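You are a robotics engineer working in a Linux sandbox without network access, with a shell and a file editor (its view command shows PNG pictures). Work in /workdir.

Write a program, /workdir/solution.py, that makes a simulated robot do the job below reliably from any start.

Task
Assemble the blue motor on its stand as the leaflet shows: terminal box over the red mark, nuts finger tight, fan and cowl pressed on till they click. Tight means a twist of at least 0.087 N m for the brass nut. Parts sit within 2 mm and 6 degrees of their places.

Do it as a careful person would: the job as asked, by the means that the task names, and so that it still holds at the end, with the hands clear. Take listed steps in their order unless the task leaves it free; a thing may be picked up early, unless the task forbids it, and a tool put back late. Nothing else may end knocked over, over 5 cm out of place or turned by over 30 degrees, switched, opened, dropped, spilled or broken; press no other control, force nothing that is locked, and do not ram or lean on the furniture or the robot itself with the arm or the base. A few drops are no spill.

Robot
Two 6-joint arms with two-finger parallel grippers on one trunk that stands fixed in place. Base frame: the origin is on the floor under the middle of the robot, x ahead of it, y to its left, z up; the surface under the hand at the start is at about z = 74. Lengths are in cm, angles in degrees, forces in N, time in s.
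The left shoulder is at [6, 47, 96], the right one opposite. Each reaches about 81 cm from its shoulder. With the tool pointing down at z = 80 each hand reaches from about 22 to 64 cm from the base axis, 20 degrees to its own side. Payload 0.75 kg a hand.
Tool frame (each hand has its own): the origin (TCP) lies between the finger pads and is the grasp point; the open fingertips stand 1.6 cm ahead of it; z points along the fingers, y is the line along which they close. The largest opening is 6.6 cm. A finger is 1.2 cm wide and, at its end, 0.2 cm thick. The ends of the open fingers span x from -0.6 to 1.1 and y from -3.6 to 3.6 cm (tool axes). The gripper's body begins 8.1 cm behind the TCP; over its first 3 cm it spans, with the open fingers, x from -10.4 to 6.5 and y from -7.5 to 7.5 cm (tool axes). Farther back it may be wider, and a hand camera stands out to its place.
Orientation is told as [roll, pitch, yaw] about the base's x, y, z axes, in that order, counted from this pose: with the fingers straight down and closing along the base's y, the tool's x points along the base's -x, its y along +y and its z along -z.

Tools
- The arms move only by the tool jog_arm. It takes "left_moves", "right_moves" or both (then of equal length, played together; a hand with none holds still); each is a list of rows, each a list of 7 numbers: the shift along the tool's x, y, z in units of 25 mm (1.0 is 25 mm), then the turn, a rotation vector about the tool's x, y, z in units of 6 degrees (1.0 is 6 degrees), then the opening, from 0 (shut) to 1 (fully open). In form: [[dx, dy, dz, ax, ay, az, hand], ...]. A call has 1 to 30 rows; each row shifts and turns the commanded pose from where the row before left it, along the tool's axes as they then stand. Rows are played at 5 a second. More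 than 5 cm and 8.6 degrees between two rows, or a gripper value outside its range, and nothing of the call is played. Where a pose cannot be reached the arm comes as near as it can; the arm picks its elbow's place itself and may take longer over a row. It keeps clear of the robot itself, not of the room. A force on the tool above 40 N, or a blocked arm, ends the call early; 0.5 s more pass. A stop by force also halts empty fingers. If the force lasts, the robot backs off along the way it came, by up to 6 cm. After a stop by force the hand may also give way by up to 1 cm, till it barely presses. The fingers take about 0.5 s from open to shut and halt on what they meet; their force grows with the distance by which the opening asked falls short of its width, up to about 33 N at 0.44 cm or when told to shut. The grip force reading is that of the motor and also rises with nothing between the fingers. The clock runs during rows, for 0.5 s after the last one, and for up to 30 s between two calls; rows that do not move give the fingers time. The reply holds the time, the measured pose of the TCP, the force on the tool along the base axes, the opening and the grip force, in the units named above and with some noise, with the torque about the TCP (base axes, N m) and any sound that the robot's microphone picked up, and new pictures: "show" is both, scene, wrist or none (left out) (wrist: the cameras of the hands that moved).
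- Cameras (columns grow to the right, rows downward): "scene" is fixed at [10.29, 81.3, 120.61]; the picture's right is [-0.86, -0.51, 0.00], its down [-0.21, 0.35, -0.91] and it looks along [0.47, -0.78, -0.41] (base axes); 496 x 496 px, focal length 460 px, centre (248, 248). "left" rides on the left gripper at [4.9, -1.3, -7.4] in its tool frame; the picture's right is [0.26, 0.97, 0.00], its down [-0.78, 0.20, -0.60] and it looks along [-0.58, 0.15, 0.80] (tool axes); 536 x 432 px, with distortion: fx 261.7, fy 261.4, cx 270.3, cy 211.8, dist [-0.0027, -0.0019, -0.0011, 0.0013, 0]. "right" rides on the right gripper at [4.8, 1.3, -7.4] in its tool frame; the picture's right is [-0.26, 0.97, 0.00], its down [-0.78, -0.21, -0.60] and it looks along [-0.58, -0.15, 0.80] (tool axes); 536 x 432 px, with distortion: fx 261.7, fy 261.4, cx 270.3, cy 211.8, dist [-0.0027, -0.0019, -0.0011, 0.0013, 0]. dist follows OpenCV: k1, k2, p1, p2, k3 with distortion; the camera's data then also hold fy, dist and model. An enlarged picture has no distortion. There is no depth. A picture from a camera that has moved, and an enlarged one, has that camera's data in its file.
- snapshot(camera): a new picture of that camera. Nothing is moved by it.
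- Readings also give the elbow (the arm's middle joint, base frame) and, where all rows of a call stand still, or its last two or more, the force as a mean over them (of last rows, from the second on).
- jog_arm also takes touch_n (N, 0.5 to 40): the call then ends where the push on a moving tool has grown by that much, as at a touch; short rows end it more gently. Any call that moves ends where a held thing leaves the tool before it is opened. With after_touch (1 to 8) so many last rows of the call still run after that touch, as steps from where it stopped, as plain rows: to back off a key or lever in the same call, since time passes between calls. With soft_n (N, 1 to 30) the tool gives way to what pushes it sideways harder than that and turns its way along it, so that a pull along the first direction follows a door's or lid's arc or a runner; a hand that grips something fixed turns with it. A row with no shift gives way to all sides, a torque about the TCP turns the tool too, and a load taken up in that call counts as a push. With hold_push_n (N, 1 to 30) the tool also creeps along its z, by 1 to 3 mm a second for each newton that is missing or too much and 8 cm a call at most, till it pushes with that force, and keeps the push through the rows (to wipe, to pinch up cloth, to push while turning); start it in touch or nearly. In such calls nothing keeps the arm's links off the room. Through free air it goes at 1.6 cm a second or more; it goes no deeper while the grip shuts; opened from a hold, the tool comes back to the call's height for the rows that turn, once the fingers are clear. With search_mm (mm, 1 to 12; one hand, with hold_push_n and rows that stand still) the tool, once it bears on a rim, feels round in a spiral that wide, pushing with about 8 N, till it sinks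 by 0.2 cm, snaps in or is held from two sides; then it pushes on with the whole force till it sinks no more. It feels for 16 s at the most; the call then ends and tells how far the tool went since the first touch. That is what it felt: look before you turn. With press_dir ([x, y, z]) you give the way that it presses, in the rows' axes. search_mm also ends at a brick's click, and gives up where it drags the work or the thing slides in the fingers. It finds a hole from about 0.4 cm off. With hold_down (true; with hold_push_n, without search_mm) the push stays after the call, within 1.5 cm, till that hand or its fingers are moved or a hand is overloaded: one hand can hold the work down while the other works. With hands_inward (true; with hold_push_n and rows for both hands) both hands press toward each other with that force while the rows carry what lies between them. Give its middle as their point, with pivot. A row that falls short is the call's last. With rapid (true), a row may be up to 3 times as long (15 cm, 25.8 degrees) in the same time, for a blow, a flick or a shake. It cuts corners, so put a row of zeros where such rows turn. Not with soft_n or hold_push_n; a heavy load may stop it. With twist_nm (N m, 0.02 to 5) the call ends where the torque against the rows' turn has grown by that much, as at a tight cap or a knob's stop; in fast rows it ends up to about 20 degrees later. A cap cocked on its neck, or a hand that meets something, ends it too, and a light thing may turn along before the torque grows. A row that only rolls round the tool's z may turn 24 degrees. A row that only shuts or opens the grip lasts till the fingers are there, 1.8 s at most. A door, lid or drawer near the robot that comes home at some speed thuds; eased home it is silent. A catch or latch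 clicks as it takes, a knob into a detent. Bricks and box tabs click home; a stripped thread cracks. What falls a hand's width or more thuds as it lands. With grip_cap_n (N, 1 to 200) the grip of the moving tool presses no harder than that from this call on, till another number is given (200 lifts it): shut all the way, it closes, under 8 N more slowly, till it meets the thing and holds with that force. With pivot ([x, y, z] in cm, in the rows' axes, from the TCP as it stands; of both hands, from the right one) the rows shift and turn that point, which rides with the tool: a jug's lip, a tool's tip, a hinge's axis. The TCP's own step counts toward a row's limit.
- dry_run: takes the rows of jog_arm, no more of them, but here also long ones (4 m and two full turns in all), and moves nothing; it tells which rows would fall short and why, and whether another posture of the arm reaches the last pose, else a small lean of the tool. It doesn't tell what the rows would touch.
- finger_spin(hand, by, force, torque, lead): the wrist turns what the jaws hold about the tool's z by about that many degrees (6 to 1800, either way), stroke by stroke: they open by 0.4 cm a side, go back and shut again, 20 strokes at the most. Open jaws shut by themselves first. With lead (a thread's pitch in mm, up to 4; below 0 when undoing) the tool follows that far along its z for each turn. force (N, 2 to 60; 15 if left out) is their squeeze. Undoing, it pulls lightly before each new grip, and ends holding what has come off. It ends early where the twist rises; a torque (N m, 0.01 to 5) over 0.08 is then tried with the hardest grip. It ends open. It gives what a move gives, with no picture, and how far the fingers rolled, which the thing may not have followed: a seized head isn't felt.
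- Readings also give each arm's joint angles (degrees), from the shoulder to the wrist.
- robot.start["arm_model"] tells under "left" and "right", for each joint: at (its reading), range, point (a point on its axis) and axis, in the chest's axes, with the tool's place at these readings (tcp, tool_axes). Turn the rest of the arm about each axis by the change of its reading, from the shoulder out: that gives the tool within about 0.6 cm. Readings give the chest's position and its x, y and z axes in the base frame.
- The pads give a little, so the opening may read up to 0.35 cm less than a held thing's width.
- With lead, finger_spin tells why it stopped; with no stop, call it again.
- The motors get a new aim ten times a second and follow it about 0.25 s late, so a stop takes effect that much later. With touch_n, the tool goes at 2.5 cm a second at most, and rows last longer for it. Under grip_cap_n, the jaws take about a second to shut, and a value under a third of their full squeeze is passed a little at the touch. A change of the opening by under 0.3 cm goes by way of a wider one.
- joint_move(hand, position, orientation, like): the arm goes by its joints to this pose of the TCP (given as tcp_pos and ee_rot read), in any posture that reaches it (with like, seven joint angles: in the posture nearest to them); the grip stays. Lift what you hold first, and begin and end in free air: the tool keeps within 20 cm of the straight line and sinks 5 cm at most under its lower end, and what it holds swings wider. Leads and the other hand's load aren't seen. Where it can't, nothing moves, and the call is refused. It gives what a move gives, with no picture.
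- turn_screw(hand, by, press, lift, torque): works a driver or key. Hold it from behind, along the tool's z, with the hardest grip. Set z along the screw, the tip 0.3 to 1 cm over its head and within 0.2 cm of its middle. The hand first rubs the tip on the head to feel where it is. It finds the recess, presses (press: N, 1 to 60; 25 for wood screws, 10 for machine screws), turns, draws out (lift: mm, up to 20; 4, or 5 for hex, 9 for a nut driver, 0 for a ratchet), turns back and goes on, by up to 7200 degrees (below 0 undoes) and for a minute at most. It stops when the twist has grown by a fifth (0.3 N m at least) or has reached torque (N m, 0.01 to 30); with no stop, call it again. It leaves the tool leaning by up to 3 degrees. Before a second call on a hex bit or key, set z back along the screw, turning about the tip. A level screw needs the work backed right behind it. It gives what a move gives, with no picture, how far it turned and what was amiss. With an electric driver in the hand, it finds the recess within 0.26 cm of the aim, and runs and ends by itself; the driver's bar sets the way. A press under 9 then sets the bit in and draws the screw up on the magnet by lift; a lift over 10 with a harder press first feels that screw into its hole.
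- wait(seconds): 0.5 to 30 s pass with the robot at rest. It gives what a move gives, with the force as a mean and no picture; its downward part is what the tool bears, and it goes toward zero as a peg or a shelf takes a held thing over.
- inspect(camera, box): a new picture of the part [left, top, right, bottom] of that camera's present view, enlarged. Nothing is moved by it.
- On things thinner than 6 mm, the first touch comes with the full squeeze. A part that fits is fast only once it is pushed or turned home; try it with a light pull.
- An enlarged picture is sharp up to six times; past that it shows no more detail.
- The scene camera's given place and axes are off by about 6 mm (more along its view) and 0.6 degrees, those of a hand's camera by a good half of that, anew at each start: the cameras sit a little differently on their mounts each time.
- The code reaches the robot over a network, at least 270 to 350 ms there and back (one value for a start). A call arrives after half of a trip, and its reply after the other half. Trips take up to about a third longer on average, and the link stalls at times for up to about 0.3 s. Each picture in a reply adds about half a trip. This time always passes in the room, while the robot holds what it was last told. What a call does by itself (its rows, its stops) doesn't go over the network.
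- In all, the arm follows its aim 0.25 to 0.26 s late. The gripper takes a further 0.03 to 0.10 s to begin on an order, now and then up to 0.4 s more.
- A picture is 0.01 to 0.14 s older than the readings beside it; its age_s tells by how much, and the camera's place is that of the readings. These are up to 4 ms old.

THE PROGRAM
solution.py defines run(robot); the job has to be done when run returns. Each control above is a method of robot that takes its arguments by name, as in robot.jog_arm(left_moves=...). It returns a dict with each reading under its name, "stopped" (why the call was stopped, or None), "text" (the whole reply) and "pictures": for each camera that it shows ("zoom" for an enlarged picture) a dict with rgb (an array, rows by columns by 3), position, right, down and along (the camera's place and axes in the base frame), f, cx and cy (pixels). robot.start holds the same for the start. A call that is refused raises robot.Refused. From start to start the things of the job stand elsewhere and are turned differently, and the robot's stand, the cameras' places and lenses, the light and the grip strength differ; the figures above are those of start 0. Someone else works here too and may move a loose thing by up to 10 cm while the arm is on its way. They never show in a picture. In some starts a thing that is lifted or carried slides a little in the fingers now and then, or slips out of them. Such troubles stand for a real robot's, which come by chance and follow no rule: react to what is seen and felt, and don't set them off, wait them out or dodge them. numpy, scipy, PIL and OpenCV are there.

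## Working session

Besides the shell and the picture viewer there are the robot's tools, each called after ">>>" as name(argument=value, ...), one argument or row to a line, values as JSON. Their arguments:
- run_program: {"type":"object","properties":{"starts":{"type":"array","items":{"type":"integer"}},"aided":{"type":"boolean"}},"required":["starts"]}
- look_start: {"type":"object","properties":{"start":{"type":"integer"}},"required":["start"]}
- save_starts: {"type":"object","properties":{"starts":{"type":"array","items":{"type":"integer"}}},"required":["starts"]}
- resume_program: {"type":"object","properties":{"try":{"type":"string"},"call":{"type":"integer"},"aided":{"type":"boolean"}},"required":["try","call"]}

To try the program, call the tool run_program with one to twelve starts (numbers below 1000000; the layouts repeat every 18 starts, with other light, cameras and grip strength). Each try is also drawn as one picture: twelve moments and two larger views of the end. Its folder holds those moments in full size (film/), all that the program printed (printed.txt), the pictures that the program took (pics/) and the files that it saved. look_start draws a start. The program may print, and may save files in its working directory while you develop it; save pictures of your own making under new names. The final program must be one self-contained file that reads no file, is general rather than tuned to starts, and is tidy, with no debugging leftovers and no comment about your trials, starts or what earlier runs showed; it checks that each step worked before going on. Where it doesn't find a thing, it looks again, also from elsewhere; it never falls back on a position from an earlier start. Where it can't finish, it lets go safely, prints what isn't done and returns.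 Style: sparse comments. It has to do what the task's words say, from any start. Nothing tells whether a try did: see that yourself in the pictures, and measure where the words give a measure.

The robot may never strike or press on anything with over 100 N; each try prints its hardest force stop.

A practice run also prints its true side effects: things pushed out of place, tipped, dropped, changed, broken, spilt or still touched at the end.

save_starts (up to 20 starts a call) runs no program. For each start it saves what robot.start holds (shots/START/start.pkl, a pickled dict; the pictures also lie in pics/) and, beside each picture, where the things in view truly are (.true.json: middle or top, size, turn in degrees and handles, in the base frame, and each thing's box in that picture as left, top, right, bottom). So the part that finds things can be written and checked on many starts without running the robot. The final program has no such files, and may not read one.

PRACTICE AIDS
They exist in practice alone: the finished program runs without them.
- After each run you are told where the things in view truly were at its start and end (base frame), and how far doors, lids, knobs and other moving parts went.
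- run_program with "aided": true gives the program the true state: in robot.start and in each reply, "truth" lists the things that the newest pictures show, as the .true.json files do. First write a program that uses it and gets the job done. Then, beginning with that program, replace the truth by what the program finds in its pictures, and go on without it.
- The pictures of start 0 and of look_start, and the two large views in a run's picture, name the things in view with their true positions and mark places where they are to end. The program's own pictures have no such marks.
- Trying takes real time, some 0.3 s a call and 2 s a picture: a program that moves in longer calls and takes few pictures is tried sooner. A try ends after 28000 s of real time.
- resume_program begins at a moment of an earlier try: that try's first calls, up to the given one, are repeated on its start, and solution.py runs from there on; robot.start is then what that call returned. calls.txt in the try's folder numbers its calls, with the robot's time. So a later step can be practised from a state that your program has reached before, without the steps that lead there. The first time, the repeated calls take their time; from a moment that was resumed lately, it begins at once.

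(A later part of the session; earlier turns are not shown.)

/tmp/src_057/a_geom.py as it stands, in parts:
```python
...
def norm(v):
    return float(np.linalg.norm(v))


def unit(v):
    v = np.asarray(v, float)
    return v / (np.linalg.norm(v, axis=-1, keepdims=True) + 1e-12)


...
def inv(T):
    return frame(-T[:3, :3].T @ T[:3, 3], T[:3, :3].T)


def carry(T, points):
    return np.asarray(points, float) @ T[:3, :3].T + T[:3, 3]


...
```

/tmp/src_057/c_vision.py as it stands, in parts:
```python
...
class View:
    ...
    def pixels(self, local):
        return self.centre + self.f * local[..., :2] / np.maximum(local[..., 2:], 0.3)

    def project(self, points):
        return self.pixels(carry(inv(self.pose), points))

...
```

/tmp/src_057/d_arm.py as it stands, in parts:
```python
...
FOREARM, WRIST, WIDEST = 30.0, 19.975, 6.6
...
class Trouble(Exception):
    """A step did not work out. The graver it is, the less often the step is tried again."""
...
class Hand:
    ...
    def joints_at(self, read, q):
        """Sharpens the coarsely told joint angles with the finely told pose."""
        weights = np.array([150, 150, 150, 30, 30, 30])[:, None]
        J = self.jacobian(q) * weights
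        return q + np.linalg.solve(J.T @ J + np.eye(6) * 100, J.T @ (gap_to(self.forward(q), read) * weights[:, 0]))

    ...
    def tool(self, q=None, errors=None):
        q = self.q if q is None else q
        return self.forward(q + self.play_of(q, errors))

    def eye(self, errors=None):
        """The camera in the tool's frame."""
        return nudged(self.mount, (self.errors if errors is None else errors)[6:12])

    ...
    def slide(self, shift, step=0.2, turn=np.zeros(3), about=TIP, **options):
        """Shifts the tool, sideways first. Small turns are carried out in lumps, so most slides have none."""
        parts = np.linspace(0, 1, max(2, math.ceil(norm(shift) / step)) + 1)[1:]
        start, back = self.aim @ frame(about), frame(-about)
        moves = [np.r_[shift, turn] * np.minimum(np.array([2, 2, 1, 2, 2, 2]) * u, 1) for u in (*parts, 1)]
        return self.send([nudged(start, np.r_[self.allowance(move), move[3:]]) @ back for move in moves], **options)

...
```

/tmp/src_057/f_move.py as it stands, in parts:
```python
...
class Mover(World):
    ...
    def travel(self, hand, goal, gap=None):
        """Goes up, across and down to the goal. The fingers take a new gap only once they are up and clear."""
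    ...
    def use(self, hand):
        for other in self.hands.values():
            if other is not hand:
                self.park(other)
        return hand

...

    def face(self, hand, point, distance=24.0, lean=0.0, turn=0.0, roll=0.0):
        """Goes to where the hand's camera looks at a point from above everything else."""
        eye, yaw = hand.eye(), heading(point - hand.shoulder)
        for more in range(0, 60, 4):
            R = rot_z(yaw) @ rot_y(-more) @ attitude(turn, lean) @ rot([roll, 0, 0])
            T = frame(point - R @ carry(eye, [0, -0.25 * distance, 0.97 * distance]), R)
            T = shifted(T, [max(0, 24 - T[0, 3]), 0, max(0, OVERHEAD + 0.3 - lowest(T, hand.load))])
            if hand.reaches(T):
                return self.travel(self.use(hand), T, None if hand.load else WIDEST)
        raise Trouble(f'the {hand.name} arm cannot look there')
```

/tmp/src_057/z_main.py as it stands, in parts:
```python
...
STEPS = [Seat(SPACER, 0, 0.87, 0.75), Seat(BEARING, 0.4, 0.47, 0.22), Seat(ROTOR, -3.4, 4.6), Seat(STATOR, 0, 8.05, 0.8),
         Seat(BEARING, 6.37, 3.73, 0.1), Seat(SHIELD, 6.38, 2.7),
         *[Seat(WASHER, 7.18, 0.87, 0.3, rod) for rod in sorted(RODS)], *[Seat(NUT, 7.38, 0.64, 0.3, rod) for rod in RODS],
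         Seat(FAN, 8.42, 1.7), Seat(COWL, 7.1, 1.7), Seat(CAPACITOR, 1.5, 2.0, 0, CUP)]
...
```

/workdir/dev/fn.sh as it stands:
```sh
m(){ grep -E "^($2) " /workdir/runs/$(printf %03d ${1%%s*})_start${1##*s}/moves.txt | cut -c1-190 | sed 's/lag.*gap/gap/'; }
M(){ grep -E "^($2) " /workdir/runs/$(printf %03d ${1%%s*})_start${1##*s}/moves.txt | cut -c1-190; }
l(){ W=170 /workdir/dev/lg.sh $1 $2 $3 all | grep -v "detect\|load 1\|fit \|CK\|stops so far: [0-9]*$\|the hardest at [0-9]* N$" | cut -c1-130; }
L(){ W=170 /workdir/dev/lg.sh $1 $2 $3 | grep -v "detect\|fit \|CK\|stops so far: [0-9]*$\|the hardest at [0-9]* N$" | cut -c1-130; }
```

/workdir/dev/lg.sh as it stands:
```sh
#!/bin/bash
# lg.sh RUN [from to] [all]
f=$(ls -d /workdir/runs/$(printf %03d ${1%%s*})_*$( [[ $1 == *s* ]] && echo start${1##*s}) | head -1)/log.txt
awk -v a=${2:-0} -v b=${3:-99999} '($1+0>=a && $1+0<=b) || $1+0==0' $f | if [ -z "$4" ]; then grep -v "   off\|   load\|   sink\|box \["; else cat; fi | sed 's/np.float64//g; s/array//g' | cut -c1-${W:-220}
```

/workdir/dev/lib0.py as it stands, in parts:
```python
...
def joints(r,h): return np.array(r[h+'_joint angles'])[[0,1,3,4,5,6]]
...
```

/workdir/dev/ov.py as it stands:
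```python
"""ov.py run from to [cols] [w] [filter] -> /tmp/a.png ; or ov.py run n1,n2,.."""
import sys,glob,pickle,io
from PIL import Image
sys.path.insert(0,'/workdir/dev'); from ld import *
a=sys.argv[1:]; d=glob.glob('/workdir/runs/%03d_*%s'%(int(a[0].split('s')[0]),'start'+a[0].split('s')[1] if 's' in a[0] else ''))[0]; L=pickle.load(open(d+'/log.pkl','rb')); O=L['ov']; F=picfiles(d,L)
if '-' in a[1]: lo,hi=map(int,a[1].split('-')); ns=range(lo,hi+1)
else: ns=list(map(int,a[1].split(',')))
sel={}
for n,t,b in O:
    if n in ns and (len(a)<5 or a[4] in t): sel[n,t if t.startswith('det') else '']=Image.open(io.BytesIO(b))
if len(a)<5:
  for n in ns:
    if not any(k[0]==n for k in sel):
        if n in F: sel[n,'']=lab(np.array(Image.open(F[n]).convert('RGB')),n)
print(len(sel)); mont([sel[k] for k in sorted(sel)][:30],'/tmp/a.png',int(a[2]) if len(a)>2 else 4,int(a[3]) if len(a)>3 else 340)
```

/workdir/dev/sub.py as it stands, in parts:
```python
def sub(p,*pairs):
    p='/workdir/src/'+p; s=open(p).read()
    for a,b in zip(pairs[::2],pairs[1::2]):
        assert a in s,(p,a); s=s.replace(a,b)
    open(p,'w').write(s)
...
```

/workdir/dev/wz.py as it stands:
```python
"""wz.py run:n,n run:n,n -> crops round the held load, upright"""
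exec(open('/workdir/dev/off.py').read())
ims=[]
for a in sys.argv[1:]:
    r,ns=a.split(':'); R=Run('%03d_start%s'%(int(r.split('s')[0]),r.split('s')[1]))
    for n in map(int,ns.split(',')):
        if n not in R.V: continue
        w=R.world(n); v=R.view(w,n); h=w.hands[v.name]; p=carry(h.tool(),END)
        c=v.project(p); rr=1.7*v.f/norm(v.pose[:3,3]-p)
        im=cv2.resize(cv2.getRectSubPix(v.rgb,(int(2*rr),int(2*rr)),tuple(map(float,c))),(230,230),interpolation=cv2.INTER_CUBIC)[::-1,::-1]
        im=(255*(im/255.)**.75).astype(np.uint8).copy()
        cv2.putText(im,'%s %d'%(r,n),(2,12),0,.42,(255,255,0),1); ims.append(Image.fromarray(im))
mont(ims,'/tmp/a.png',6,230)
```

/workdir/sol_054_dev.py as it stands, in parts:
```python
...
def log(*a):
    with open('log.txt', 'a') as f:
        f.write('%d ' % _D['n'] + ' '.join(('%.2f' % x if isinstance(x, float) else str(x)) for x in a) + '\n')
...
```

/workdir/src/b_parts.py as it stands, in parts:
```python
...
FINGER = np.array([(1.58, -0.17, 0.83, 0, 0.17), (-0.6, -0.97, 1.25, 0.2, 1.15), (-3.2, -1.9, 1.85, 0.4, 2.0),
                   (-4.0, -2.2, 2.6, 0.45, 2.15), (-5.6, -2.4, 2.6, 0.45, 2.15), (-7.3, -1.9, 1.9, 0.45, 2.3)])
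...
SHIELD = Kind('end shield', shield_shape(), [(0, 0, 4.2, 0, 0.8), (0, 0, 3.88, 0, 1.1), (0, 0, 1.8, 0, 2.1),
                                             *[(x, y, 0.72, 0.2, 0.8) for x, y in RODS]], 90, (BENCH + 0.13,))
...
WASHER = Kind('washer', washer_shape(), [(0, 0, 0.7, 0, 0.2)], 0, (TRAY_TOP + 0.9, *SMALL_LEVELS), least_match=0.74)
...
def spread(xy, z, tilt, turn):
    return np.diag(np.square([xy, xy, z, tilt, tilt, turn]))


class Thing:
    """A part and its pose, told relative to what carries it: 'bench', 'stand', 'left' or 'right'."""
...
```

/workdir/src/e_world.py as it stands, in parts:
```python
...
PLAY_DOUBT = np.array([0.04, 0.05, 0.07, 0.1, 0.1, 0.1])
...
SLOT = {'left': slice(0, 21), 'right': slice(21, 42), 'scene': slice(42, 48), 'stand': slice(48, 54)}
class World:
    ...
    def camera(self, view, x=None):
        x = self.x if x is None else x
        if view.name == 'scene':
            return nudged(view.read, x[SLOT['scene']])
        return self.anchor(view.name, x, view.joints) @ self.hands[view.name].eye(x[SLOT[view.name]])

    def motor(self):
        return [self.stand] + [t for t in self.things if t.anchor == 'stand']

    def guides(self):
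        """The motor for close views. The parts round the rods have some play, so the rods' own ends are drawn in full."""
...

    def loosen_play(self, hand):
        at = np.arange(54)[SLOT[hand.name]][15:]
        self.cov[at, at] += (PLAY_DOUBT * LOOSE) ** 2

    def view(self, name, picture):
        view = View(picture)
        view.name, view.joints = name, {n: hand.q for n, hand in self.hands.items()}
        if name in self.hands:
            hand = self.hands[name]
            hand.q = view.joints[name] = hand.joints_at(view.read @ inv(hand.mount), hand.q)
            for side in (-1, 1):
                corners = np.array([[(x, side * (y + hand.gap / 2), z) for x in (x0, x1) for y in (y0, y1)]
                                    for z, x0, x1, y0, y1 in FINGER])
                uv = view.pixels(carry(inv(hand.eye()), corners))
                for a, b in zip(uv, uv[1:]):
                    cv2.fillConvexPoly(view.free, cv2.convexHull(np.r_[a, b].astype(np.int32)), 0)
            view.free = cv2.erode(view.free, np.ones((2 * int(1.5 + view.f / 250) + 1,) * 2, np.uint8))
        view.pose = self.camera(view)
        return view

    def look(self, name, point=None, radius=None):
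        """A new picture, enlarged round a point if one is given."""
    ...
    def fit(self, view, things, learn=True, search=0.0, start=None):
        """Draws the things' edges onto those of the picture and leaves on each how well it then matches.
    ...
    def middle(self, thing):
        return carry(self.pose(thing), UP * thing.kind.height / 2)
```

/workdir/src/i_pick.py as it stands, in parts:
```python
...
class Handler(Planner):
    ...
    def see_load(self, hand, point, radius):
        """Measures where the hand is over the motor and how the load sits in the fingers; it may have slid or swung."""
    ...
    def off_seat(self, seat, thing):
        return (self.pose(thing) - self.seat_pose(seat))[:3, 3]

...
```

```bash
cd /workdir && cat src/c_vision.py && sed -n 1,222p src/a_geom.py
```

```text
# ---------------------------------------------------------------- pictures

class View:
    """One picture, with the best known pose of its camera."""

    def __init__(self, picture):
        self.f, self.centre = picture['f'], np.array([picture['cx'], picture['cy']])
        self.rgb = np.ascontiguousarray(picture['rgb'])
        if 'dist' in picture:
            ideal = np.array([[self.f, 0, self.centre[0]], [0, self.f, self.centre[1]], [0, 0, 1]])
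            lens = ideal.copy()
            lens[1, 1] = picture['fy']
            maps = cv2.initUndistortRectifyMap(lens, np.array(picture['dist'], float), None, ideal,
                                               self.rgb.shape[1::-1], cv2.CV_32FC1)
            self.rgb = cv2.remap(self.rgb, *maps, cv2.INTER_CUBIC, borderMode=cv2.BORDER_REPLICATE)
        u, _, vt = np.linalg.svd(np.array([picture['right'], picture['down'], picture['along']], float).T)
        self.read = frame(picture['position'], u @ vt)
        self.pose = self.read
        self.size = np.array(self.rgb.shape[1::-1])
        self.free = np.ones(self.rgb.shape[:2], np.uint8)
        self.cache = {}
        tone = cv2.GaussianBlur(np.log(self.rgb.astype(np.float32) + 30), (0, 0), 0.9)
        self.gx = cv2.Sobel(tone, cv2.CV_32F, 1, 0, scale=0.125)
        self.gy = cv2.Sobel(tone, cv2.CV_32F, 0, 1, scale=0.125)
        self.grain = max(0.005, float(np.median(np.sqrt((self.gx[::3, ::3] ** 2 + self.gy[::3, ::3] ** 2).sum(2)))))

    def lens(self):
        return self.f, self.centre, self.size, self.read

    def pixels(self, local):
        return self.centre + self.f * local[..., :2] / np.maximum(local[..., 2:], 0.3)

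    def project(self, points):
        return self.pixels(carry(inv(self.pose), points))

    def shows(self, uv, margin=3):
        inside = ((uv > margin) & (uv < self.size - 1 - margin)).all(-1)
        at = np.clip(np.rint(uv).astype(int), 0, self.size - 1)
        return inside & (self.free[at[..., 1], at[..., 0]] > 0)

    def normals(self, local, tangents):
        t = tangents[:, :2] - local[:, :2] / local[:, 2:] * tangents[:, 2:]
        return unit(np.c_[-t[:, 1], t[:, 0]])

    def edges_across(self, uv, normals, reach):
        """Places and strengths of the edges met along each normal."""
        steps = np.arange(-reach - 1, reach + 2)
        at = (uv[:, None] + normals[:, None] * steps[:, None]).astype(np.float32)
        gx, gy = (cv2.remap(g, at, None, cv2.INTER_LINEAR) for g in (self.gx, self.gy))
        nx, ny = normals[:, 0, None, None], normals[:, 1, None, None]
        across = np.sqrt(((gx * nx + gy * ny) ** 2).sum(2))
        along = np.sqrt(((gy * nx - gx * ny) ** 2).sum(2))[:, 1:-1]
        before, here, after = across[:, :-2], across[:, 1:-1], across[:, 2:]
        peak = (here >= before) & (here > after) & (here > 2 * along) & (here > 1.8 * self.grain)
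        peak &= cv2.remap(self.free, at, None, cv2.INTER_NEAREST)[:, 1:-1] > 0
        offset = steps[1:-1] + peak * 0.5 * (before - after) / (before - 2 * here + after - 1e-9)
        return offset, peak * here ** 2 / (here ** 2 + (5 * self.grain) ** 2)

    def field(self, blur):
        """Edge directions as doubled angles, so that they can be blurred and summed."""
        blur = round(1.4 ** round(math.log(max(blur, 0.7), 1.4)), 1)
        if blur not in self.cache:
            xx, yy, xy = (self.gx ** 2).sum(2), (self.gy ** 2).sum(2), (self.gx * self.gy).sum(2)
            scale = self.free / (xx + yy + (4 * self.grain) ** 2)
            self.cache[blur] = cv2.GaussianBlur(np.dstack([(xx - yy) * scale, 2 * xy * scale]), (0, 0), blur)
        return self.cache[blur]

    def colour(self, name):
        if name not in self.cache:
            r, g, b = cv2.split(np.log(cv2.GaussianBlur(self.rgb, (0, 0), 0.7).astype(np.float32) + 6))
            light, glare = g - np.median(g[self.free > 0]), g - max(5.3, g.max() - 0.1)
            tests = {'grey': lambda: np.minimum(np.minimum(0.4 - r + b, 0.25 + r - b), light + 0.9),
                     'pale': lambda: np.minimum(np.minimum(0.52 - r + b, 0.25 + r - b), light + 0.7),
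                     'blue': lambda: b - r - 0.25,
                     'red': lambda: np.minimum(r - g - 0.35, r - 2 * g + b - 0.15),
                     'brass': lambda: np.maximum(glare, np.minimum(g - b - 0.55 + 2.5 * np.clip(g - 5.3, 0, 0.16),
                                                                   3 * g - 2 * r - b - 0.1)),
                     'brown': lambda: r - b - 0.3,
                     'dim': lambda: -0.1 - light,
                     'dark': lambda: -0.3 - light}
            self.cache[name] = np.clip(0.5 + tests[name]() / 0.16, 0, 1).astype(np.float32)
        return self.cache[name]

    def edges_of(self, shape, M, blockers=()):
        """The outline that the picture should show of a shape at M in the camera's frame."""
        rows = shape.outline(inv(M)[:3, 3])
        local = carry(M, rows[:, :3])
        keep = self.shows(self.pixels(local))
        lifted = carry(M, rows[:, :3] + 0.03 * rows[:, 6:9] + 0.03 * UP)
        for other, N in blockers:
            keep[keep] = ~other.hides(carry(inv(N), lifted[keep]), inv(N)[:3, 3])
        return rows[keep], rows[keep, 9].sum() / (rows[:, 9].sum() + 1e-9)

    def tint(self, shape, M, shifts=np.zeros((1, 3)), unseen=0.6):
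        """How well the colours agree, for each shift of the shape."""
        worst, counted = np.ones(len(shifts)), np.zeros(len(shifts))
        eye = inv(M)[:3, 3]
        for name, spots in shape.spots.items():
            spots = spots[~(shape.hides(spots, eye) | shape.hides(spots, eye - 0.45 * norm(eye) * UP))]
            if len(spots):
                uv = self.pixels(carry(M, spots) + shifts[:, None]).astype(np.float32)
                shown = self.shows(uv)
                hits = cv2.remap(self.colour(name), uv, None, cv2.INTER_LINEAR) * shown
                worst = np.minimum(worst, (hits.sum(1) + 0.3) / (shown.sum(1) + 0.5))
                counted += shown.sum(1)
        return np.where(counted >= 4, worst, unseen)

    def likeness(self, rows, M, shifts, blur):
        """How well the edges agree, for each shift of the outline."""
        rows = rows[::len(rows) // 160 + 1]
        local = carry(M, rows[:, :3])
        nx, ny = self.normals(local, rows[:, 3:6] @ M[:3, :3].T).T
        pattern = np.c_[nx * nx - ny * ny, 2 * nx * ny] * rows[:, 9:10] / rows[:, 9].sum()
        uv = self.pixels(local.astype(np.float32) + shifts[:, None].astype(np.float32)).astype(np.float32)
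        return cv2.remap(self.field(blur), uv, None, cv2.INTER_LINEAR).reshape(len(shifts), -1) @ pattern.ravel()

    def candidates(self, shape, rests, centre, radius, step, count):
        """The likeliest poses of a shape that lies in one of the given ways near centre."""
        into = inv(self.pose)
        tile = min(2 * radius, 8.0)
        line = np.arange(-tile / 2 + step / 2, tile / 2, step)
        grid = np.array([(x, y, 0) for x in line for y in line])
        shifts = grid @ into[:3, :3].T
        n = math.ceil(2 * radius / tile)
        found = []
        for i, j in np.ndindex(n, n):
            middle = np.r_[centre[:2] + (np.array([i, j]) - (n - 1) / 2) * tile, 0]
            for rest in rests:
                M = into @ shifted(rest, middle)
                if M[2, 3] < 5 or (np.abs(self.pixels(M[:3, 3]) - self.size / 2) >
                                   self.size / 2 + (tile + 4) * self.f / M[2, 3]).any():
                    continue
                tint = self.tint(shape, M, shifts, 0)
                keep = np.flatnonzero(tint > 0.45)
                if len(keep):
                    blur = max(0.7, 0.5 * step * self.f / M[2, 3])
                    score = self.likeness(shape.outline(inv(M)[:3, 3]), M, shifts[keep], blur) * tint[keep]
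                    score *= math.hypot(1, blur / 2)
                    found += [(score[k], shifted(rest, middle + grid[keep[k]])) for k in np.argsort(-score)[:25]]
        best = []
        for _, T in sorted(found, key=lambda f: -f[0]):
            if all(norm(T[:3, 3] - B[:3, 3]) > 3 * step or np.trace(T[:3, :3].T @ B[:3, :3]) < 2 for B in best):
                best.append(T)
                if len(best) == count:
                    break
        return best
"""Assembles the induction motor on its stand. Lengths are in cm, angles in degrees."""
import heapq
import math
import re
from collections import namedtuple
from contextlib import suppress
from itertools import product

import cv2
import numpy as np
from scipy.linalg import block_diag
from scipy.spatial import ConvexHull
from scipy.spatial.transform import Rotation

BENCH = 74.0
UP = np.array([0.0, 0.0, 1.0])


# ---------------------------------------------------------------- frames

def norm(v):
    return float(np.linalg.norm(v))


def unit(v):
    v = np.asarray(v, float)
    return v / (np.linalg.norm(v, axis=-1, keepdims=True) + 1e-12)


def wrap(angle, period=360.0):
    return (angle + period / 2) % period - period / 2


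def heading(v):
    return math.degrees(math.atan2(v[1], v[0]))


def angle_between(a, b):
    return math.degrees(math.acos(np.clip(unit(a) @ unit(b), -1, 1)))


def rot(vector):
    return cv2.Rodrigues(np.radians(np.asarray(vector, float)))[0]


def rotvec(R):
    v = np.array([R[2, 1] - R[1, 2], R[0, 2] - R[2, 0], R[1, 0] - R[0, 1]]) / 2
    cos = (np.trace(R[:3, :3]) - 1) / 2
    if cos < -0.99:
        return np.degrees(Rotation.from_matrix(R[:3, :3]).as_rotvec())
    return unit(v) * math.degrees(math.atan2(norm(v), cos))


def rot_y(a):
    c, s = math.cos(math.radians(a)), math.sin(math.radians(a))
    return np.array([[c, 0, s], [0, 1, 0], [-s, 0, c]])


def rot_z(a):
    c, s = math.cos(math.radians(a)), math.sin(math.radians(a))
    return np.array([[c, -s, 0], [s, c, 0], [0, 0, 1]])


def swing(a, b):
    """The least rotation that takes direction a to direction b."""
    return rot(unit(np.cross(a, b)) * angle_between(a, b))


def frame(p=(0, 0, 0), R=None):
    T = np.eye(4)
    T[:3, 3] = p
    if R is not None:
        T[:3, :3] = R
    return T


def inv(T):
    return frame(-T[:3, :3].T @ T[:3, 3], T[:3, :3].T)


def carry(T, points):
    return np.asarray(points, float) @ T[:3, :3].T + T[:3, 3]


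def shifted(T, d):
    return frame(d) @ T


def nudged(T, d):
    """T shifted by d[:3] and turned by d[3:] about its own origin, along the outer axes."""
    return frame(T[:3, 3] + d[:3], rot(d[3:]) @ T[:3, :3])


def gap_to(A, B):
    """The nudge that takes A to B."""
    return np.r_[B[:3, 3] - A[:3, 3], rotvec(B[:3, :3] @ A[:3, :3].T)]


# ---------------------------------------------------------------- shapes

def ring(radius, z, n):
    a = (np.arange(n) + 0.5) * 2 * np.pi / n
    return np.c_[radius * np.cos(a), radius * np.sin(a), np.full(n, z)]


class Shape:
    """Turned solids and convex prisms along the local z axis, with their edges."""

    def __init__(self, spacing):
        self.spacing = spacing
        self.creases = np.zeros((0, 11))
        self.flanks = np.zeros((0, 7))
        self.skins = np.zeros((0, 6))
        self.hulls = []
        self.labels = []
        self.spots = {}

    def _crease(self, points, tangents, outward, weight, label):
        n = len(points)
        self.labels.append(label)
        rows = np.c_[points, np.broadcast_to(tangents, (n, 3)), np.broadcast_to(outward, (n, 3)),
                     np.full(n, weight), np.full(n, len(self.labels) - 1)]
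        self.creases = np.r_[self.creases, rows]

    def turned(self, profile, at=(0, 0), weight=1.0):
        """The profile runs up the outside and down the inside: (radius, z[, edge weight])."""
        pts = np.array([p[:2] for p in profile], float)
        along = unit(np.diff(pts, axis=0))
        normals = np.c_[along[:, 1], -along[:, 0]]
        for i, (r, z) in enumerate(pts):
            w = weight * (profile[i][2] if len(profile[i]) > 2 else 1)
            if r > 0 and w > 0:
                a = np.linspace(0, 2 * np.pi, max(14, int(2 * np.pi * r / self.spacing)), endpoint=False)
                out = np.c_[np.cos(a), np.sin(a), 0 * a]
                nr, nz = unit(normals[max(i - 1, 0)] + normals[min(i, len(normals) - 1)])
                self._crease(out * r + [*at, z], np.cross(UP, out), out * nr + UP * nz, w, ('ring', r, z))
        for (r0, z0), (r1, z1) in zip(pts, pts[1:]):
            self.skins = np.r_[self.skins, [[*at, r0, z0, r1, z1]]]
            n = int((z1 - z0) / self.spacing)
            if n > 0 and weight > 0:
                self.labels.append(('flank', r0, z0))
                rows = [[*at, r0 + (r1 - r0) * t, z0 + (z1 - z0) * t, (r1 - r0) / (z1 - z0), weight,
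                         len(self.labels) - 1] for t in (np.arange(n) + 0.5) / n]
                self.flanks = np.r_[self.flanks, rows]
        return self

    def line(self, a, b, outward=UP, weight=1.0):
        a, b = np.array(a, float), np.array(b, float)
        n = max(2, int(norm(b - a) / self.spacing))
        t = (np.arange(n)[:, None] + 0.8) / (n + 0.6)
        side = unit(np.array(outward) * [1, 1, 0])
        self._crease(a + (b - a) * t, unit(b - a), unit(outward), weight,
                     ('line', round(a @ side, 3), (a[2] + b[2]) / 2))
        return self

    def prism(self, corners, z0, z1, weights=(1, 1, 1)):
        """Corners run anticlockwise; the weights are those of the bottom, upright and top edges."""
        c = np.c_[np.array(corners, float), np.zeros(len(corners))]
        after = np.roll(c, -1, axis=0)
        out = unit(np.cross(after - c, UP))
        self.hulls.append(np.r_[np.c_[out, (out * c).sum(1)], [[0, 0, 1, z1], [0, 0, -1, -z0]]])
        for i, (a, b) in enumerate(zip(c, after)):
            edges = ((a + UP * z0, b + UP * z0, out[i] - 0.01 * UP), (a + UP * z0, a + UP * z1, out[i] + out[i - 1]),
                     (a + UP * z1, b + UP * z1, out[i] + UP))
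            for edge, w in zip(edges, weights):
                if w > 0:
                    self.line(*edge, w)
        return self

    def box(self, x0, x1, y0, y1, z0, z1, weights=(1, 1, 1)):
        return self.prism([(x0, y0), (x1, y0), (x1, y1), (x0, y1)], z0, z1, weights)

    def hull(self, points):
        self.hulls.append(ConvexHull(points).equations * [1, 1, 1, -1])
        return self

    def paint(self, colour, radius, z, at=(0, 0)):
        """A ring of points at which the surface has this colour."""
        self.spots[colour] = np.r_[self.spots.get(colour, np.zeros((0, 3))), ring(radius, z, 8) + [*at, 0]]
        return self

    def outline(self, eye):
        """Edge samples that the eye sees, as rows: point, tangent, outward direction, weight, edge number."""
        rows = [self.creases]
        f = self.flanks
        towards = eye[:2] - f[:, :2]
        cos = (f[:, 2] + f[:, 4] * (eye[2] - f[:, 3])) / (np.linalg.norm(towards, axis=1) + 1e-9)
        keep = np.abs(cos) < 0.9
        f, towards, cos = f[keep], towards[keep], cos[keep]
        for side in (-1, 1):
            a = np.arctan2(towards[:, 1], towards[:, 0]) + side * np.arccos(cos)
            out = np.c_[np.cos(a), np.sin(a), 0 * a]
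            rows.append(np.c_[f[:, [0, 1, 3]] + out * f[:, 2:3], unit(out * f[:, 4:5] + UP), out, f[:, 5:7]])
        rows = np.concatenate(rows)
        return rows[~self.hides(rows[:, :3] + 0.02 * rows[:, 6:9] + 0.003 * UP, eye)]

    def hides(self, points, eye):
        """Which points have this shape between them and the eye."""
        d = eye - points
        d[np.abs(d) < 1e-7] = 1e-7
        x, y, r0, z0, r1, z1 = self.skins.T
        px, py, pz = points[:, 0:1] - x, points[:, 1:2] - y, points[:, 2:3] - z0
        dx, dy, dz = d[:, 0:1], d[:, 1:2], d[:, 2:3]
        flat = np.abs(z1 - z0) < 1e-6
        t = -pz / dz
        r = np.hypot(px + t * dx, py + t * dy)
        hit = flat & (t > 0) & (t < 1) & ((r - r0) * (r - r1) < 0)
        slope = (r1 - r0) / np.where(flat, 1, z1 - z0)
        radius, rate = r0 + slope * pz, slope * dz
        a = dx * dx + dy * dy - rate * rate + 1e-12
        b = px * dx + py * dy - radius * rate
        square = b * b - a * (px * px + py * py - radius * radius)
        root = np.sqrt(np.maximum(square, 0))
        for t in ((-b - root) / a, (-b + root) / a):
            z = pz + t * dz
            hit |= (square > 0) & (t > 0) & (t < 1) & (z * (z - z1 + z0) < 0)
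        hidden = hit.any(1)
        for planes in self.hulls:
            rate = d @ planes[:, :3].T + 1e-12
            t = (planes[:, 3] - points @ planes[:, :3].T) / rate
            hidden |= np.where(rate < 0, t, 0).max(1, initial=0) < np.where(rate > 0, t, 1).min(1, initial=1)
        return hidden
```

```bash
cd /workdir && . dev/fn.sh; l 57s216 448 492 | grep thread | cut -c1-70; l 57s234 436 535 | grep "thread\|TROUBLE" | cut -c1-70; cat dev/t74.py | head -40; cat dev/x30.py; cat build.py
```

```text
452    thread [ 0.03 -0.02  1.14] 1.00 0.75 1.80
454    thread [ 0.02 -0.06  0.93] 0.88 0.84 0.80
456    thread [-0.02 -0.02  0.68] 0.94 0.84 -0.20
458    thread [ 0.02 -0.06  0.62] 4.76 0.86 2.50
460    thread [ 0.06 -0.08  0.61] 5.94 0.87 1.90
462    thread [ 0.09 -0.08  0.57] 8.46 0.78 3.40
464    thread [ 0.1  -0.08  0.57] 9.33 0.80 3.50
466    thread [ 0.12 -0.09  0.59] 10.20 0.82 5.80
468    thread [ 0.12 -0.08  0.6 ] 10.49 0.81 2.69
470    thread [ 0.11 -0.07  0.58] 10.70 0.82 1.20
472    thread [ 0.11 -0.06  0.57] 10.62 0.82 2.30
474    thread [ 0.11 -0.05  0.56] 10.78 0.82 4.30
476    thread [ 0.08 -0.04  0.57] 11.52 0.82 4.80
478    thread [ 0.17 -0.07  0.54] 12.30 0.81 2.40
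480    thread [ 0.15 -0.06  0.54] 12.48 0.85 3.25
482    thread [ 0.14 -0.04  0.54] 12.59 0.85 4.50
484    thread [ 0.13 -0.04  0.53] 12.45 0.81 4.40
486    thread [ 0.13 -0.03  0.53] 12.61 0.86 4.00
488    thread [ 0.1  -0.02  0.52] 12.49 0.80 6.10
490    thread [ 0.11 -0.01  0.52] 12.69 0.86 6.20
436    thread [-0.01 -0.08  0.87] 0.56 0.87 -0.70
438    thread [-0.05 -0.05  0.68] 0.46 0.90 -0.25
440    thread [-0.06 -0.02  0.69] 0.45 0.90 -1.46
442    thread [ 0.09 -0.08  0.56] 11.16 0.85 1.20
444    thread [ 0.15 -0.08  0.54] 11.99 0.90 -0.60
446    thread [ 0.16 -0.01  0.57] 11.78 0.89 -1.37
448    thread [0.15 0.02 0.59] 11.68 0.88 -1.45
450    thread [0.12 0.04 0.55] 14.40 0.94 0.80
452    thread [-0.03  0.11  0.55] 30.43 0.82 1.10
454    thread [-0.08  0.06  0.58] 30.96 0.83 -0.12
456    thread [ 0.1  -0.17  0.85] 31.96 0.90 0.26
458    thread [ 0.1  -0.19  0.83] 31.98 0.90 1.30
460    thread [ 0.18 -0.24  0.72] 17.52 0.78 2.80
462 TROUBLE the washer has slipped
464 TROUBLE the washer has slipped
493    thread [0.01 0.03 0.73] 0.83 0.89 2.40
495    thread [ 0.03 -0.05  0.75] 0.66 0.90 2.40
497    thread [ 0.04 -0.04  0.74] 0.74 0.88 2.40
499    thread [ 0.16 -0.07  0.66] 0.95 0.89 3.40
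501    thread [ 0.18 -0.05  0.61] 12.94 0.87 1.54
503    thread [0.15 0.   0.61] 14.21 0.89 0.35
505    thread [0.11 0.02 0.64] 14.80 0.89 1.30
507    thread [0.12 0.02 0.6 ] 20.25 0.87 3.10
509    thread [0.11 0.03 0.61] 21.29 0.88 2.30
511    thread [0.13 0.01 0.6 ] 21.54 0.89 2.40
513    thread [ 0.16 -0.04  0.61] 21.86 0.90 2.90
515    thread [ 0.22 -0.07  0.53] 22.03 0.93 5.30
517    thread [ 0.22 -0.07  0.53] 22.08 0.92 5.60
519    thread [ 0.24 -0.08  0.53] 22.32 0.89 7.10
521    thread [ 0.22 -0.08  0.55] 22.35 0.91 3.14
523    thread [ 0.21 -0.07  0.55] 22.29 0.89 4.60
525    thread [ 0.21 -0.07  0.55] 22.43 0.87 5.40
527    thread [ 0.19 -0.02  0.53] 22.62 0.89 4.40
529    thread [ 0.21 -0.01  0.52] 22.75 0.88 6.00
531    thread [ 0.21 -0.02  0.51] 22.74 0.89 6.10
534 TROUBLE the washer sits badly in the fingers
import glob,re,sys
for d in sorted(glob.glob('/workdir/runs/%03d_*'%int(sys.argv[1]))):
    out=[];th=None
    for l in open(d+'/log.txt'):
        if m:=re.match(r'\d+ plan washer \S+ (\w)\w+ (\d+)',l): pl=m[1]+m[2]
        if m:=re.match(r'(\d+)    thread \[(.*?)\] (\S+)',l): th=m
        if (m:=re.match(r'(\d+) SITS washer (\S+) (\S+)',l)):
            if th: out.append('| %s %s(%s t%.0f)'%(pl,th[1],' '.join('%d'%(100*float(x)) for x in th[2].split()),float(th[3]))+' @'+m[1]); th=None
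            if m[2]=='0' or float(m[3])>.66: out.append(m[3][1:]+('' if m[2]=='0' else 'h'+m[2]))
    if out: print(d[-3:],*out)
def experiment(robot, w):
    del STEPS[8:]
    try: w.finish()
    finally: w.leave()
"""build.py [final] | [exp.py] [run call]"""
import sys,glob,pickle,zlib,base64,re
src=''.join(open(f).read() for f in sorted(glob.glob('/workdir/src/*.py')))
a=sys.argv[1:]
if a==['final']:
    src=''.join(l for l in src.splitlines(True) if not re.match(r'\s*(log|checkpoint|keep)\(',l))
else:
    src+=open('/workdir/dev/hooks.py').read()
    if a and a[0].endswith('.py'): src+='\n'+open(a.pop(0)).read()
    elif a: src+='\ndef experiment(robot, w):\n    try: w.finish()\n    finally: w.leave()\n'
    if a:
        d=glob.glob('/workdir/runs/%03d_*%s'%(int(a[0].split('s')[0]),'start'+a[0].split('s')[1] if 's' in a[0] else ''))[0]
        src+='\n_STATE = %r\n'%base64.b64encode(zlib.compress(pickle.load(open(d+'/log.pkl','rb'))['ck'][int(a[1])])).decode()
        src+='_D["n"] = %d\n'%int(a[-1])
compile(src,'solution.py','exec'); open('/workdir/solution.py','w').write(src); print(len(src.splitlines()),'lines')
```

```bash
cd /workdir && python dev/wz.py 57s216:452,456,458,460,470,490 57s234:442,448,452,499,505,531; echo
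```

```text
(no output)
```

View /tmp/a.png

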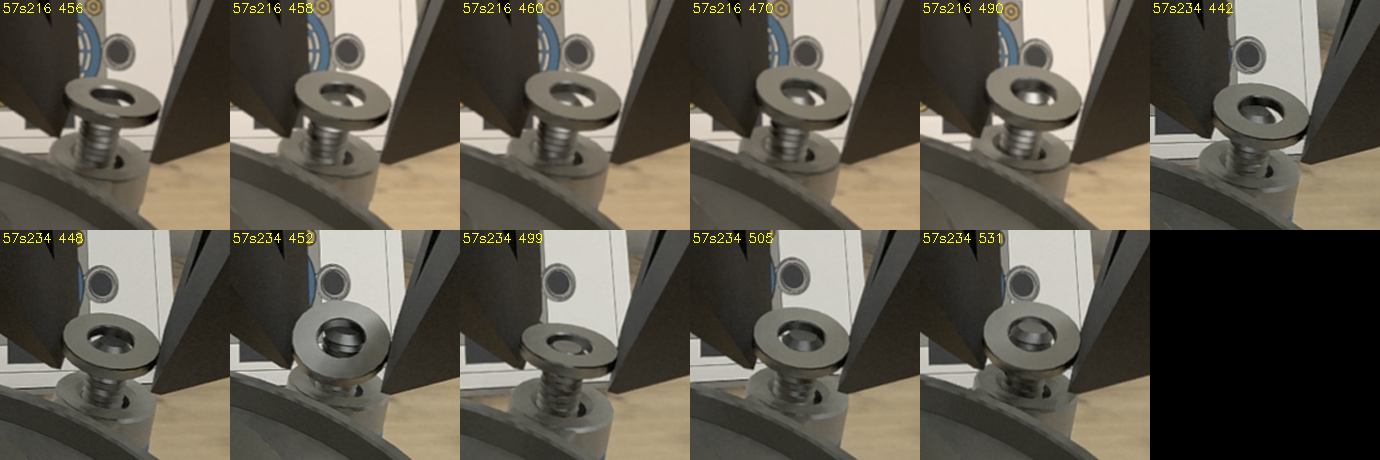

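```bash
cd /workdir && cat dev/hooks.py | head -80; grep -n "CK" runs/057_start216/log.txt | sed -n '1,200p' | awk '$0~/hover/' | tail -4; grep "CK" runs/057_start234/log.txt | grep hover | sed -n 6,12p
```

```text
# ================================================================ DEV HOOKS
import pickle as _pk, time as _time, traceback as _tb, base64 as _b64, zlib as _zl
np.set_printoptions(precision=2, suppress=True, linewidth=200)
_D = dict(n=0, views=[], ov=[], ck={}, t0=_time.time(), clock=0, truth=None, moves=[])
def log(*a):
    with open('log.txt', 'a') as f:
        f.write('%d ' % _D['n'] + ' '.join(('%.2f' % x if isinstance(x, float) else str(x)) for x in a) + '\n')
class _Robot:
    def __init__(s, r): s._r = r; s.start = r.start; s.Refused = r.Refused
    def __getattr__(s, name):
        def call(**k):
            _D['n'] += 1; _D['last'] = name
            try: rep = getattr(s._r, name)(**k)
            except s.Refused as e:
                log('REFUSED', name, e); raise
            _D['clock'] = rep.get('clock', _D['clock']); _D['truth'] = rep.get('truth') or _D['truth']
            if 'left_tcp_pos' in rep:
                extra = [l for l in rep['text'].split('\n') if not l.startswith(('clock', 'left_', 'right_', 'chest', 'left joints allow', 'right joints allow', 'truth'))]
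                if extra: log('  !', name, ' / '.join(extra)[:400])
            return rep
        return call
def overlay(w, view, things, scale=1):
    im = cv2.resize(view.rgb, None, fx=scale, fy=scale, interpolation=cv2.INTER_CUBIC)
    into = inv(w.camera(view)); placed = [(t, into @ w.anchor(t.anchor, None, view.joints) @ t.local) for t in things]
    for k, (t, M) in enumerate(placed):
        rows, _ = view.edges_of(t.shape, M, [(o.shape, N) for o, N in placed if o is not t and o.kind])
        for a, b in np.rint((view.pixels(carry(M, rows[:, :3])) + .5) * scale - .5).astype(int):
            im[b:b + 2, a:a + 2] = (0, 255, 0) if k == 0 else (255, 0, 255)
    return im
def _GRIPS(): return [g for gs in GRIPS.values() for g in gs] + SLIDING_GRIPS
def _thing(t): return dict(t.__dict__, kind=t.kind and t.kind.name, shape=None)
def _state(w):
    return dict(x=w.x.copy(), cov=w.cov.copy(), stand_guess=w.stand_guess, things=[_thing(t) for t in w.things],
                hands={n: {k: (w.things.index(v) if isinstance(v, Thing) else _GRIPS().index(v) if isinstance(v, Grip) else v) for k, v in h.__dict__.items() if k not in ('robot', 'errors', 'heard')} for n, h in w.hands.items()},
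                rest={k: v for k, v in w.__dict__.items() if k not in ('robot', 'x', 'cov', 'hands', 'stand_guess', 'stand', 'things', 'lost_at')}, lost={k.name: v for k, v in w.lost_at.items()})
def mkthing(d):
    K = {k.name: k for k in globals().values() if isinstance(k, Kind)}
    t = Thing(K[d['kind']], d['anchor'], d['local']); t.__dict__.update({k: v for k, v in d.items() if k not in ('kind', 'shape')}); return t
def restore(cls, robot, s):
    w = cls.__new__(cls); w.robot = robot; w.x = s['x'].copy(); w.cov = s['cov'].copy(); w.stand_guess = s['stand_guess']
    w.stand = Thing(STAND, 'stand', np.eye(4)); w.things = [mkthing(d) for d in s['things']]; w.__dict__.update(s['rest']); w.hands = {}
    for n, d in s['hands'].items():
        h = w.hands[n] = Hand.__new__(Hand); h.__dict__.update(d); h.robot = robot; h.errors = w.x[SLOT[n]]; h.heard = ''
        if h.load is not None: h.load = w.things[h.load]
        h.grip = _GRIPS()[d['grip']] if d.get('grip') is not None else None; h.clicks = d.get('clicks', 0)
    w.__dict__.setdefault('doubtful', []); w.__dict__.setdefault('tried', [])
    for h in w.hands.values(): h.__dict__.setdefault('taken', h.load.local if h.load else None)
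    w.lost_at = {k: s['lost'][k.name] for k in NEEDED if k.name in s.get('lost', {})}
    return w
def checkpoint(w, tag):
    if w.robot is None: return
    if _D.get('last') in ('inspect', 'snapshot'): w.robot.wait(seconds=0.5)
    _D['ck'][_D['n']] = _pk.dumps(_state(w)); log('=== CK', tag, 'real', round(_time.time() - _D['t0']), 'cpu', round(_time.process_time()), 'clock', _D['clock'])
def _wrap(cls, name):
    def deco(f):
        old = getattr(cls, name); setattr(cls, name, lambda *a, **k: f(old, *a, **k))
    return deco
def install():
    @_wrap(World, 'view')
    def _(old, w, name, picture):
        v = old(w, name, picture); v.n = _D['n']
        _D['views'].append(dict(n=v.n, name=name, pic={k: x for k, x in picture.items() if k != 'rgb'}, state=_pk.dumps(_state(w)), truth=_D['truth']))
        return v
    @_wrap(World, 'fit')
    def _(old, w, view, things, *a, **k):
        acc = old(w, view, things, *a, **k)
        if _D.get('quiet'): return acc
        def accept():
            before = [w.pose(t) for t in things]; acc()
            txt = ' '.join('%s %.2f/%.2f' % (t.kind.name[:6] if t.kind else 'f', t.match, t.seen) for t in things if t.seen > 0.03 or t is things[0])
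            log('  fit', view.name, txt, 'd', gap_to(before[0], w.pose(things[0])))
            keep(w, view, things, txt)
        return accept
    @_wrap(World, 'detect')
    def _(old, w, view, kind, *a, **k):
        _D['quiet'] = True; t0 = _time.time()
        try: found = old(w, view, kind, *a, **k)
        finally: _D['quiet'] = False
470:329 === CK hover real 581 cpu 68 clock 660.30
563:383 === CK hover real 684 cpu 79 clock 766.90
631:415 === CK hover real 746 cpu 83 clock 822.40
723:452 === CK hover real 816 cpu 89 clock 886.40
358 === CK hover real 659 cpu 78 clock 734.20
390 === CK hover real 731 cpu 82 clock 795.80
426 === CK hover real 790 cpu 86 clock 860.20
493 === CK hover real 920 cpu 98 clock 967.60
598 === CK hover real 1141 cpu 120 clock 1125.20
641 === CK hover real 1196 cpu 127 clock 1197.30
696 === CK hover real 1283 cpu 141 clock 1285.40
```

```bash
cd /workdir && cat > /tmp/e.py <<'EOF'
exec(open('/workdir/dev/sub.py').read())
sub('e_world.py','''    def loosen_play(self, hand):
        at = np.arange(54)[SLOT[hand.name]][15:]
        self.cov[at, at] += (PLAY_DOUBT * LOOSE) ** 2

''','',
'''            hand.q = view.joints[name] = hand.joints_at(view.read @ inv(hand.mount), hand.q)
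            for side in (-1, 1):
                corners = np.array([[(x, side * (y + hand.gap / 2), z) for x in (x0, x1) for y in (y0, y1)]
                                    for z, x0, x1, y0, y1 in FINGER])
                uv = view.pixels(carry(inv(hand.eye()), corners))
                for a, b in zip(uv, uv[1:]):
                    cv2.fillConvexPoly(view.free, cv2.convexHull(np.r_[a, b].astype(np.int32)), 0)
            view.free = cv2.erode(view.free, np.ones((2 * int(1.5 + view.f / 250) + 1,) * 2, np.uint8))
        view.pose = self.camera(view)
        return view
''','''            hand.q = view.joints[name] = hand.joints_at(view.read @ inv(hand.mount), hand.q)
        view.pose = self.camera(view)
        for hand in self.hands.values():
            if hand.name == name or hand.load:
                for side in (-1, 1):
                    corners = carry(hand.tool(), [[(x, side * (y + hand.gap / 2), z) for x in (x0, x1) for y in (y0, y1)]
                                                  for z, x0, x1, y0, y1 in FINGER])
                    for a, b in zip(corners, corners[1:]):
                        view.cover(np.r_[a, b], int(1.5 + view.f / 250) if hand.name == name else 2)
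        return view
''')
sub('c_vision.py','''    def shows(self''','''    def cover(self, corners, margin):
        """Leaves out what lies behind a convex body, and so many pixels round it."""
        if carry(inv(self.pose), corners)[:, 2].max() > 1:
            outline = cv2.convexHull(self.project(corners).astype(np.int32))
            cv2.fillConvexPoly(self.free, outline, 0)
            cv2.polylines(self.free, [outline], True, 0, 2 * margin + 1)

    def shows(self''')
sub('f_move.py','''    def face(self, hand, point, distance=24.0, lean=0.0, turn=0.0, roll=0.0):
        """Goes to where the hand's camera looks at a point from above everything else."""
''','''    def lookout(self, hand, point, distance, lean=0.0, turn=0.0, roll=0.0):
        """A pose in which the hand's camera looks at a point from above everything else."""
''','''                return self.travel(self.use(hand), T, None if hand.load else WIDEST)
        raise Trouble(f'the {hand.name} arm cannot look there')
''','''                return T
        raise Trouble(f'the {hand.name} arm cannot look there')

    def face(self, hand, *how):
        pose = self.lookout(hand, *how)
        self.travel(self.use(hand), pose, None if hand.load else WIDEST)
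''')
EOF
python /tmp/e.py; grep -n "\.face(" src/*.py | cut -c1-150
cat > dev/x40.py <<'EOF'
def side(w, hand, other, seat, first):
    washer = hand.load
    view = w.look(other.name, w.middle(washer), 5)
    if first:
        w.fit(view, sorted(w.guides(), key=lambda t: t.kind is not SHIELD), search=0.8)()
    else: w.fit(view, w.guides())()
    twin = Thing(WASHER, 'bench', w.pose(washer), spread(0.15, 0.15, 2, 1))
    w.fit(view, [twin] + w.motor(), learn=False, search=0.4)()
    log('SIDE', w.off_seat(seat, twin), twin.match, twin.seen, 'own', w.off_seat(seat, washer), math.degrees(math.asin(norm(w.pose(washer)[:2, 2]))), 'dir', unit(w.middle(washer) - view.pose[:3, 3]), hand.force)
def experiment(robot, w):
    hand = next(h for h in w.hands.values() if h.load); other = next(h for h in w.hands.values() if not h.load)
    seat = STEPS[w.done]; washer = hand.load
    w.see_load(hand, w.middle(washer), 3.7)
    w.travel(other, w.lookout(other, w.middle(washer), 34, 25), WIDEST)
    w.look(other.name)
    side(w, hand, other, seat, True)
    far = unit((w.middle(washer) - (hand.tool() @ hand.eye())[:3, 3])[:2])
    for k in range(12):
        off, tilt = w.off_seat(seat, washer), w.pose(washer)[:2, 2]
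        if off[2] < 0.4: break
        aside = off[:2] - 0.13 * far + 0.6 * tilt
        hand.slide(np.r_[-0.7 * aside, -0.14 * (norm(aside) < 0.07 + 0.5 * norm(tilt))])
        w.see_load(hand, w.middle(washer), 3.7)
        side(w, hand, other, seat, False)
EOF
python build.py dev/x40.py 57s216 452
```

```text
src/g_survey.py:31:            self.face(hand, spot, 30)
src/g_survey.py:52:            self.face(hand, carry(self.pose(self.stand), UP * 2), 24, lean, turn, roll)
src/g_survey.py:62:                self.face(hand, np.array([45, -y * hand.side, BENCH]), 34)
src/g_survey.py:128:        self.face(hand, spot, 28, -8, 25 * -hand.side)
src/g_survey.py:141:            self.face(hand, np.mean(known, 0), 24, 5, turn)
src/g_survey.py:155:                self.face(hand, spot, 28)
src/g_survey.py:186:            self.face(hand, spot, 26, 0, turn * hand.side)
src/i_pick.py:268:            self.face(hand, point, 20, 10, 30)
src/z_main.py:117:            self.face(hand, self.middle(thing), 20, 10, 30)
2368 lines
```

>>> resume_program(
  try="057_start216",
  call=452,
  aided=true,
)

```text
start 216: the program ran to its end; ended at 933 s after 40 calls; force stops 0; side effects: mo washer is still touched; picture: runs/058_start216/film.png
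truly, at the start (base frame, cm): rotor middle [72.8, 35.4, 76.0], turned 0.0 degrees; spacer ring middle [52.2, 39.9, 75.9], turned -94.0 degrees; ball bearing middle [51.4, 33.9, 75.4], turned -94.0 degrees; ball bearing middle [50.9, 27.9, 75.4], turned -94.0 degrees; stator middle [64.6, -4.9, 77.3], turned 96.0 degrees; end shield middle [61.3, -21.4, 75.1], turned -104.0 degrees; run capacitor middle [48.5, 17.4, 76.6], turned 70.0 degrees; tie rod washer middle [56.1, 40.8, 76.0], turned -94.0 degrees; tie rod washer middle [55.7, 36.0, 76.0], turned -94.0 degrees; tie rod washer middle [55.4, 31.2, 76.0], turned -94.0 degrees; tie rod washer middle [55.0, 26.4, 76.0], turned -94.0 degrees; cooling fan middle [74.3, 40.4, 75.0], turned -65.0 degrees; fan cowl middle [48.4, -18.2, 76.1], turned -112.0 degrees; brass nut middle [48.2, 39.7, 75.5], turned -107.0 degrees; brass nut middle [46.3, 25.4, 75.5], turned 108.0 degrees; brass nut middle [47.1, 33.3, 75.5], turned 111.0 degrees
truly, at the end (base frame, cm): rotor middle [59.6, 7.9, 81.5], turned 6.0 degrees; spacer ring middle [59.5, 8.0, 78.3], turned -155.0 degrees; ball bearing middle [59.6, 7.9, 84.9], turned -63.0 degrees; ball bearing middle [59.6, 7.9, 78.9], turned -138.0 degrees; stator middle [58.7, 6.4, 81.4], turned -90.0 degrees; end shield middle [59.6, 7.8, 85.4], turned -90.0 degrees; run capacitor middle [48.5, 17.4, 76.6], turned 70.0 degrees; tie rod washer middle [56.0, 40.8, 76.0], turned -94.0 degrees; tie rod washer middle [63.3, 11.6, 85.4], turned -145.0 degrees; tie rod washer middle [63.3, 4.1, 86.3], turned 142.0 degrees; tie rod washer middle [54.9, 26.4, 76.0], turned -94.0 degrees; cooling fan middle [74.3, 40.4, 75.0], turned -65.0 degrees; fan cowl middle [48.4, -18.2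, 76.1], turned -112.0 degrees; brass nut middle [48.1, 39.7, 75.5], turned -108.0 degrees; brass nut middle [46.2, 25.4, 75.5], turned 108.0 degrees; brass nut middle [47.0, 33.4, 75.5], turned 110.0 degrees
```

```bash
cd /workdir; grep "SIDE" runs/058_start216/log.txt | cut -c1-150; grep "fit right" runs/058_start216/log.txt | head -4 | cut -c1-200; python dev/ov.py 58s216 456,459,465,468,471,474 3 450
```

```text
456 SIDE [ 0.04 -0.09  1.18] 0.00 0.00 own [ 0.04 -0.09  1.18] 0.76 dir [ 0.6   0.41 -0.68] [ 4.2 -2.   1.4]
459 SIDE [-0.   -0.09  1.02] 0.00 0.00 own [-0.   -0.09  1.02] 0.87 dir [ 0.6   0.41 -0.68] [-2.94  1.95  0.67]
462 SIDE [ 0.01 -0.09  0.99] 0.00 0.00 own [ 0.01 -0.09  0.99] 0.80 dir [ 0.6   0.41 -0.69] [-3.13  1.94  1.09]
465 SIDE [ 0.01 -0.08  0.94] 0.00 0.00 own [ 0.01 -0.08  0.94] 0.76 dir [ 0.6   0.41 -0.69] [-9.94  7.39  0.58]
468 SIDE [ 0.05 -0.09  0.89] 0.00 0.00 own [ 0.05 -0.09  0.89] 0.72 dir [ 0.6   0.41 -0.69] [-12.35   9.42   0.06]
471 SIDE [ 0.18 -0.13  0.91] 0.00 0.00 own [ 0.18 -0.13  0.91] 0.31 dir [ 0.6   0.41 -0.69] [-10.36   7.86   0.18]
474 SIDE [ 0.22 -0.1   0.85] 0.00 0.00 own [ 0.22 -0.1   0.85] 0.26 dir [ 0.6   0.41 -0.69] [-3.58  2.13  0.26]
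477 SIDE [ 0.23 -0.08  0.81] 0.00 0.00 own [ 0.23 -0.08  0.81] 0.26 dir [ 0.6   0.41 -0.69] [ 2.7  -2.58 -0.31]
480 SIDE [ 0.15 -0.03  0.64] 0.00 0.00 own [ 0.15 -0.03  0.64] 0.31 dir [ 0.6   0.41 -0.69] [10.26 -7.7  -0.27]
483 SIDE [0.1  0.03 0.54] 0.00 0.00 own [0.1  0.03 0.54] 14.37 dir [ 0.6   0.41 -0.69] [11.9 -9.7  0.8]
486 SIDE [ 0.15 -0.06  0.84] 0.00 0.00 own [ 0.15 -0.06  0.84] 15.01 dir [ 0.6   0.41 -0.69] [-10.66   8.4    0.12]
489 SIDE [ 0.26 -0.11  0.74] 0.00 0.00 own [ 0.26 -0.11  0.74] 15.26 dir [ 0.6   0.4  -0.69] [-12.5  10.4  -0.2]
492 SIDE [ 0.34 -0.19  0.7 ] 0.00 0.00 own [ 0.34 -0.19  0.7 ] 13.88 dir [ 0.6   0.4  -0.69] [ 5.2 -4.   3.1]
456   fit right end sh 0.48/0.19 stand 0.71/0.06 rotor 0.02/0.08 stator 0.60/0.05 d [-0.   -0.01 -0.    0.   -0.   -0.09]
456   fit right washer 0.00/0.00 stand 0.69/0.06 rotor 0.01/0.08 stator 0.62/0.05 end sh 0.48/0.19 d [0. 0. 0. 0. 0. 0.]
459   fit right stand 0.59/0.06 rotor 0.00/0.06 stator 0.64/0.05 end sh 0.53/0.16 d [ 0.  0. -0.  0. -0. -0.]
459   fit right washer 0.00/0.00 stand 0.58/0.06 rotor 0.01/0.06 stator 0.63/0.05 end sh 0.54/0.16 d [0. 0. 0. 0. 0. 0.]
6
```

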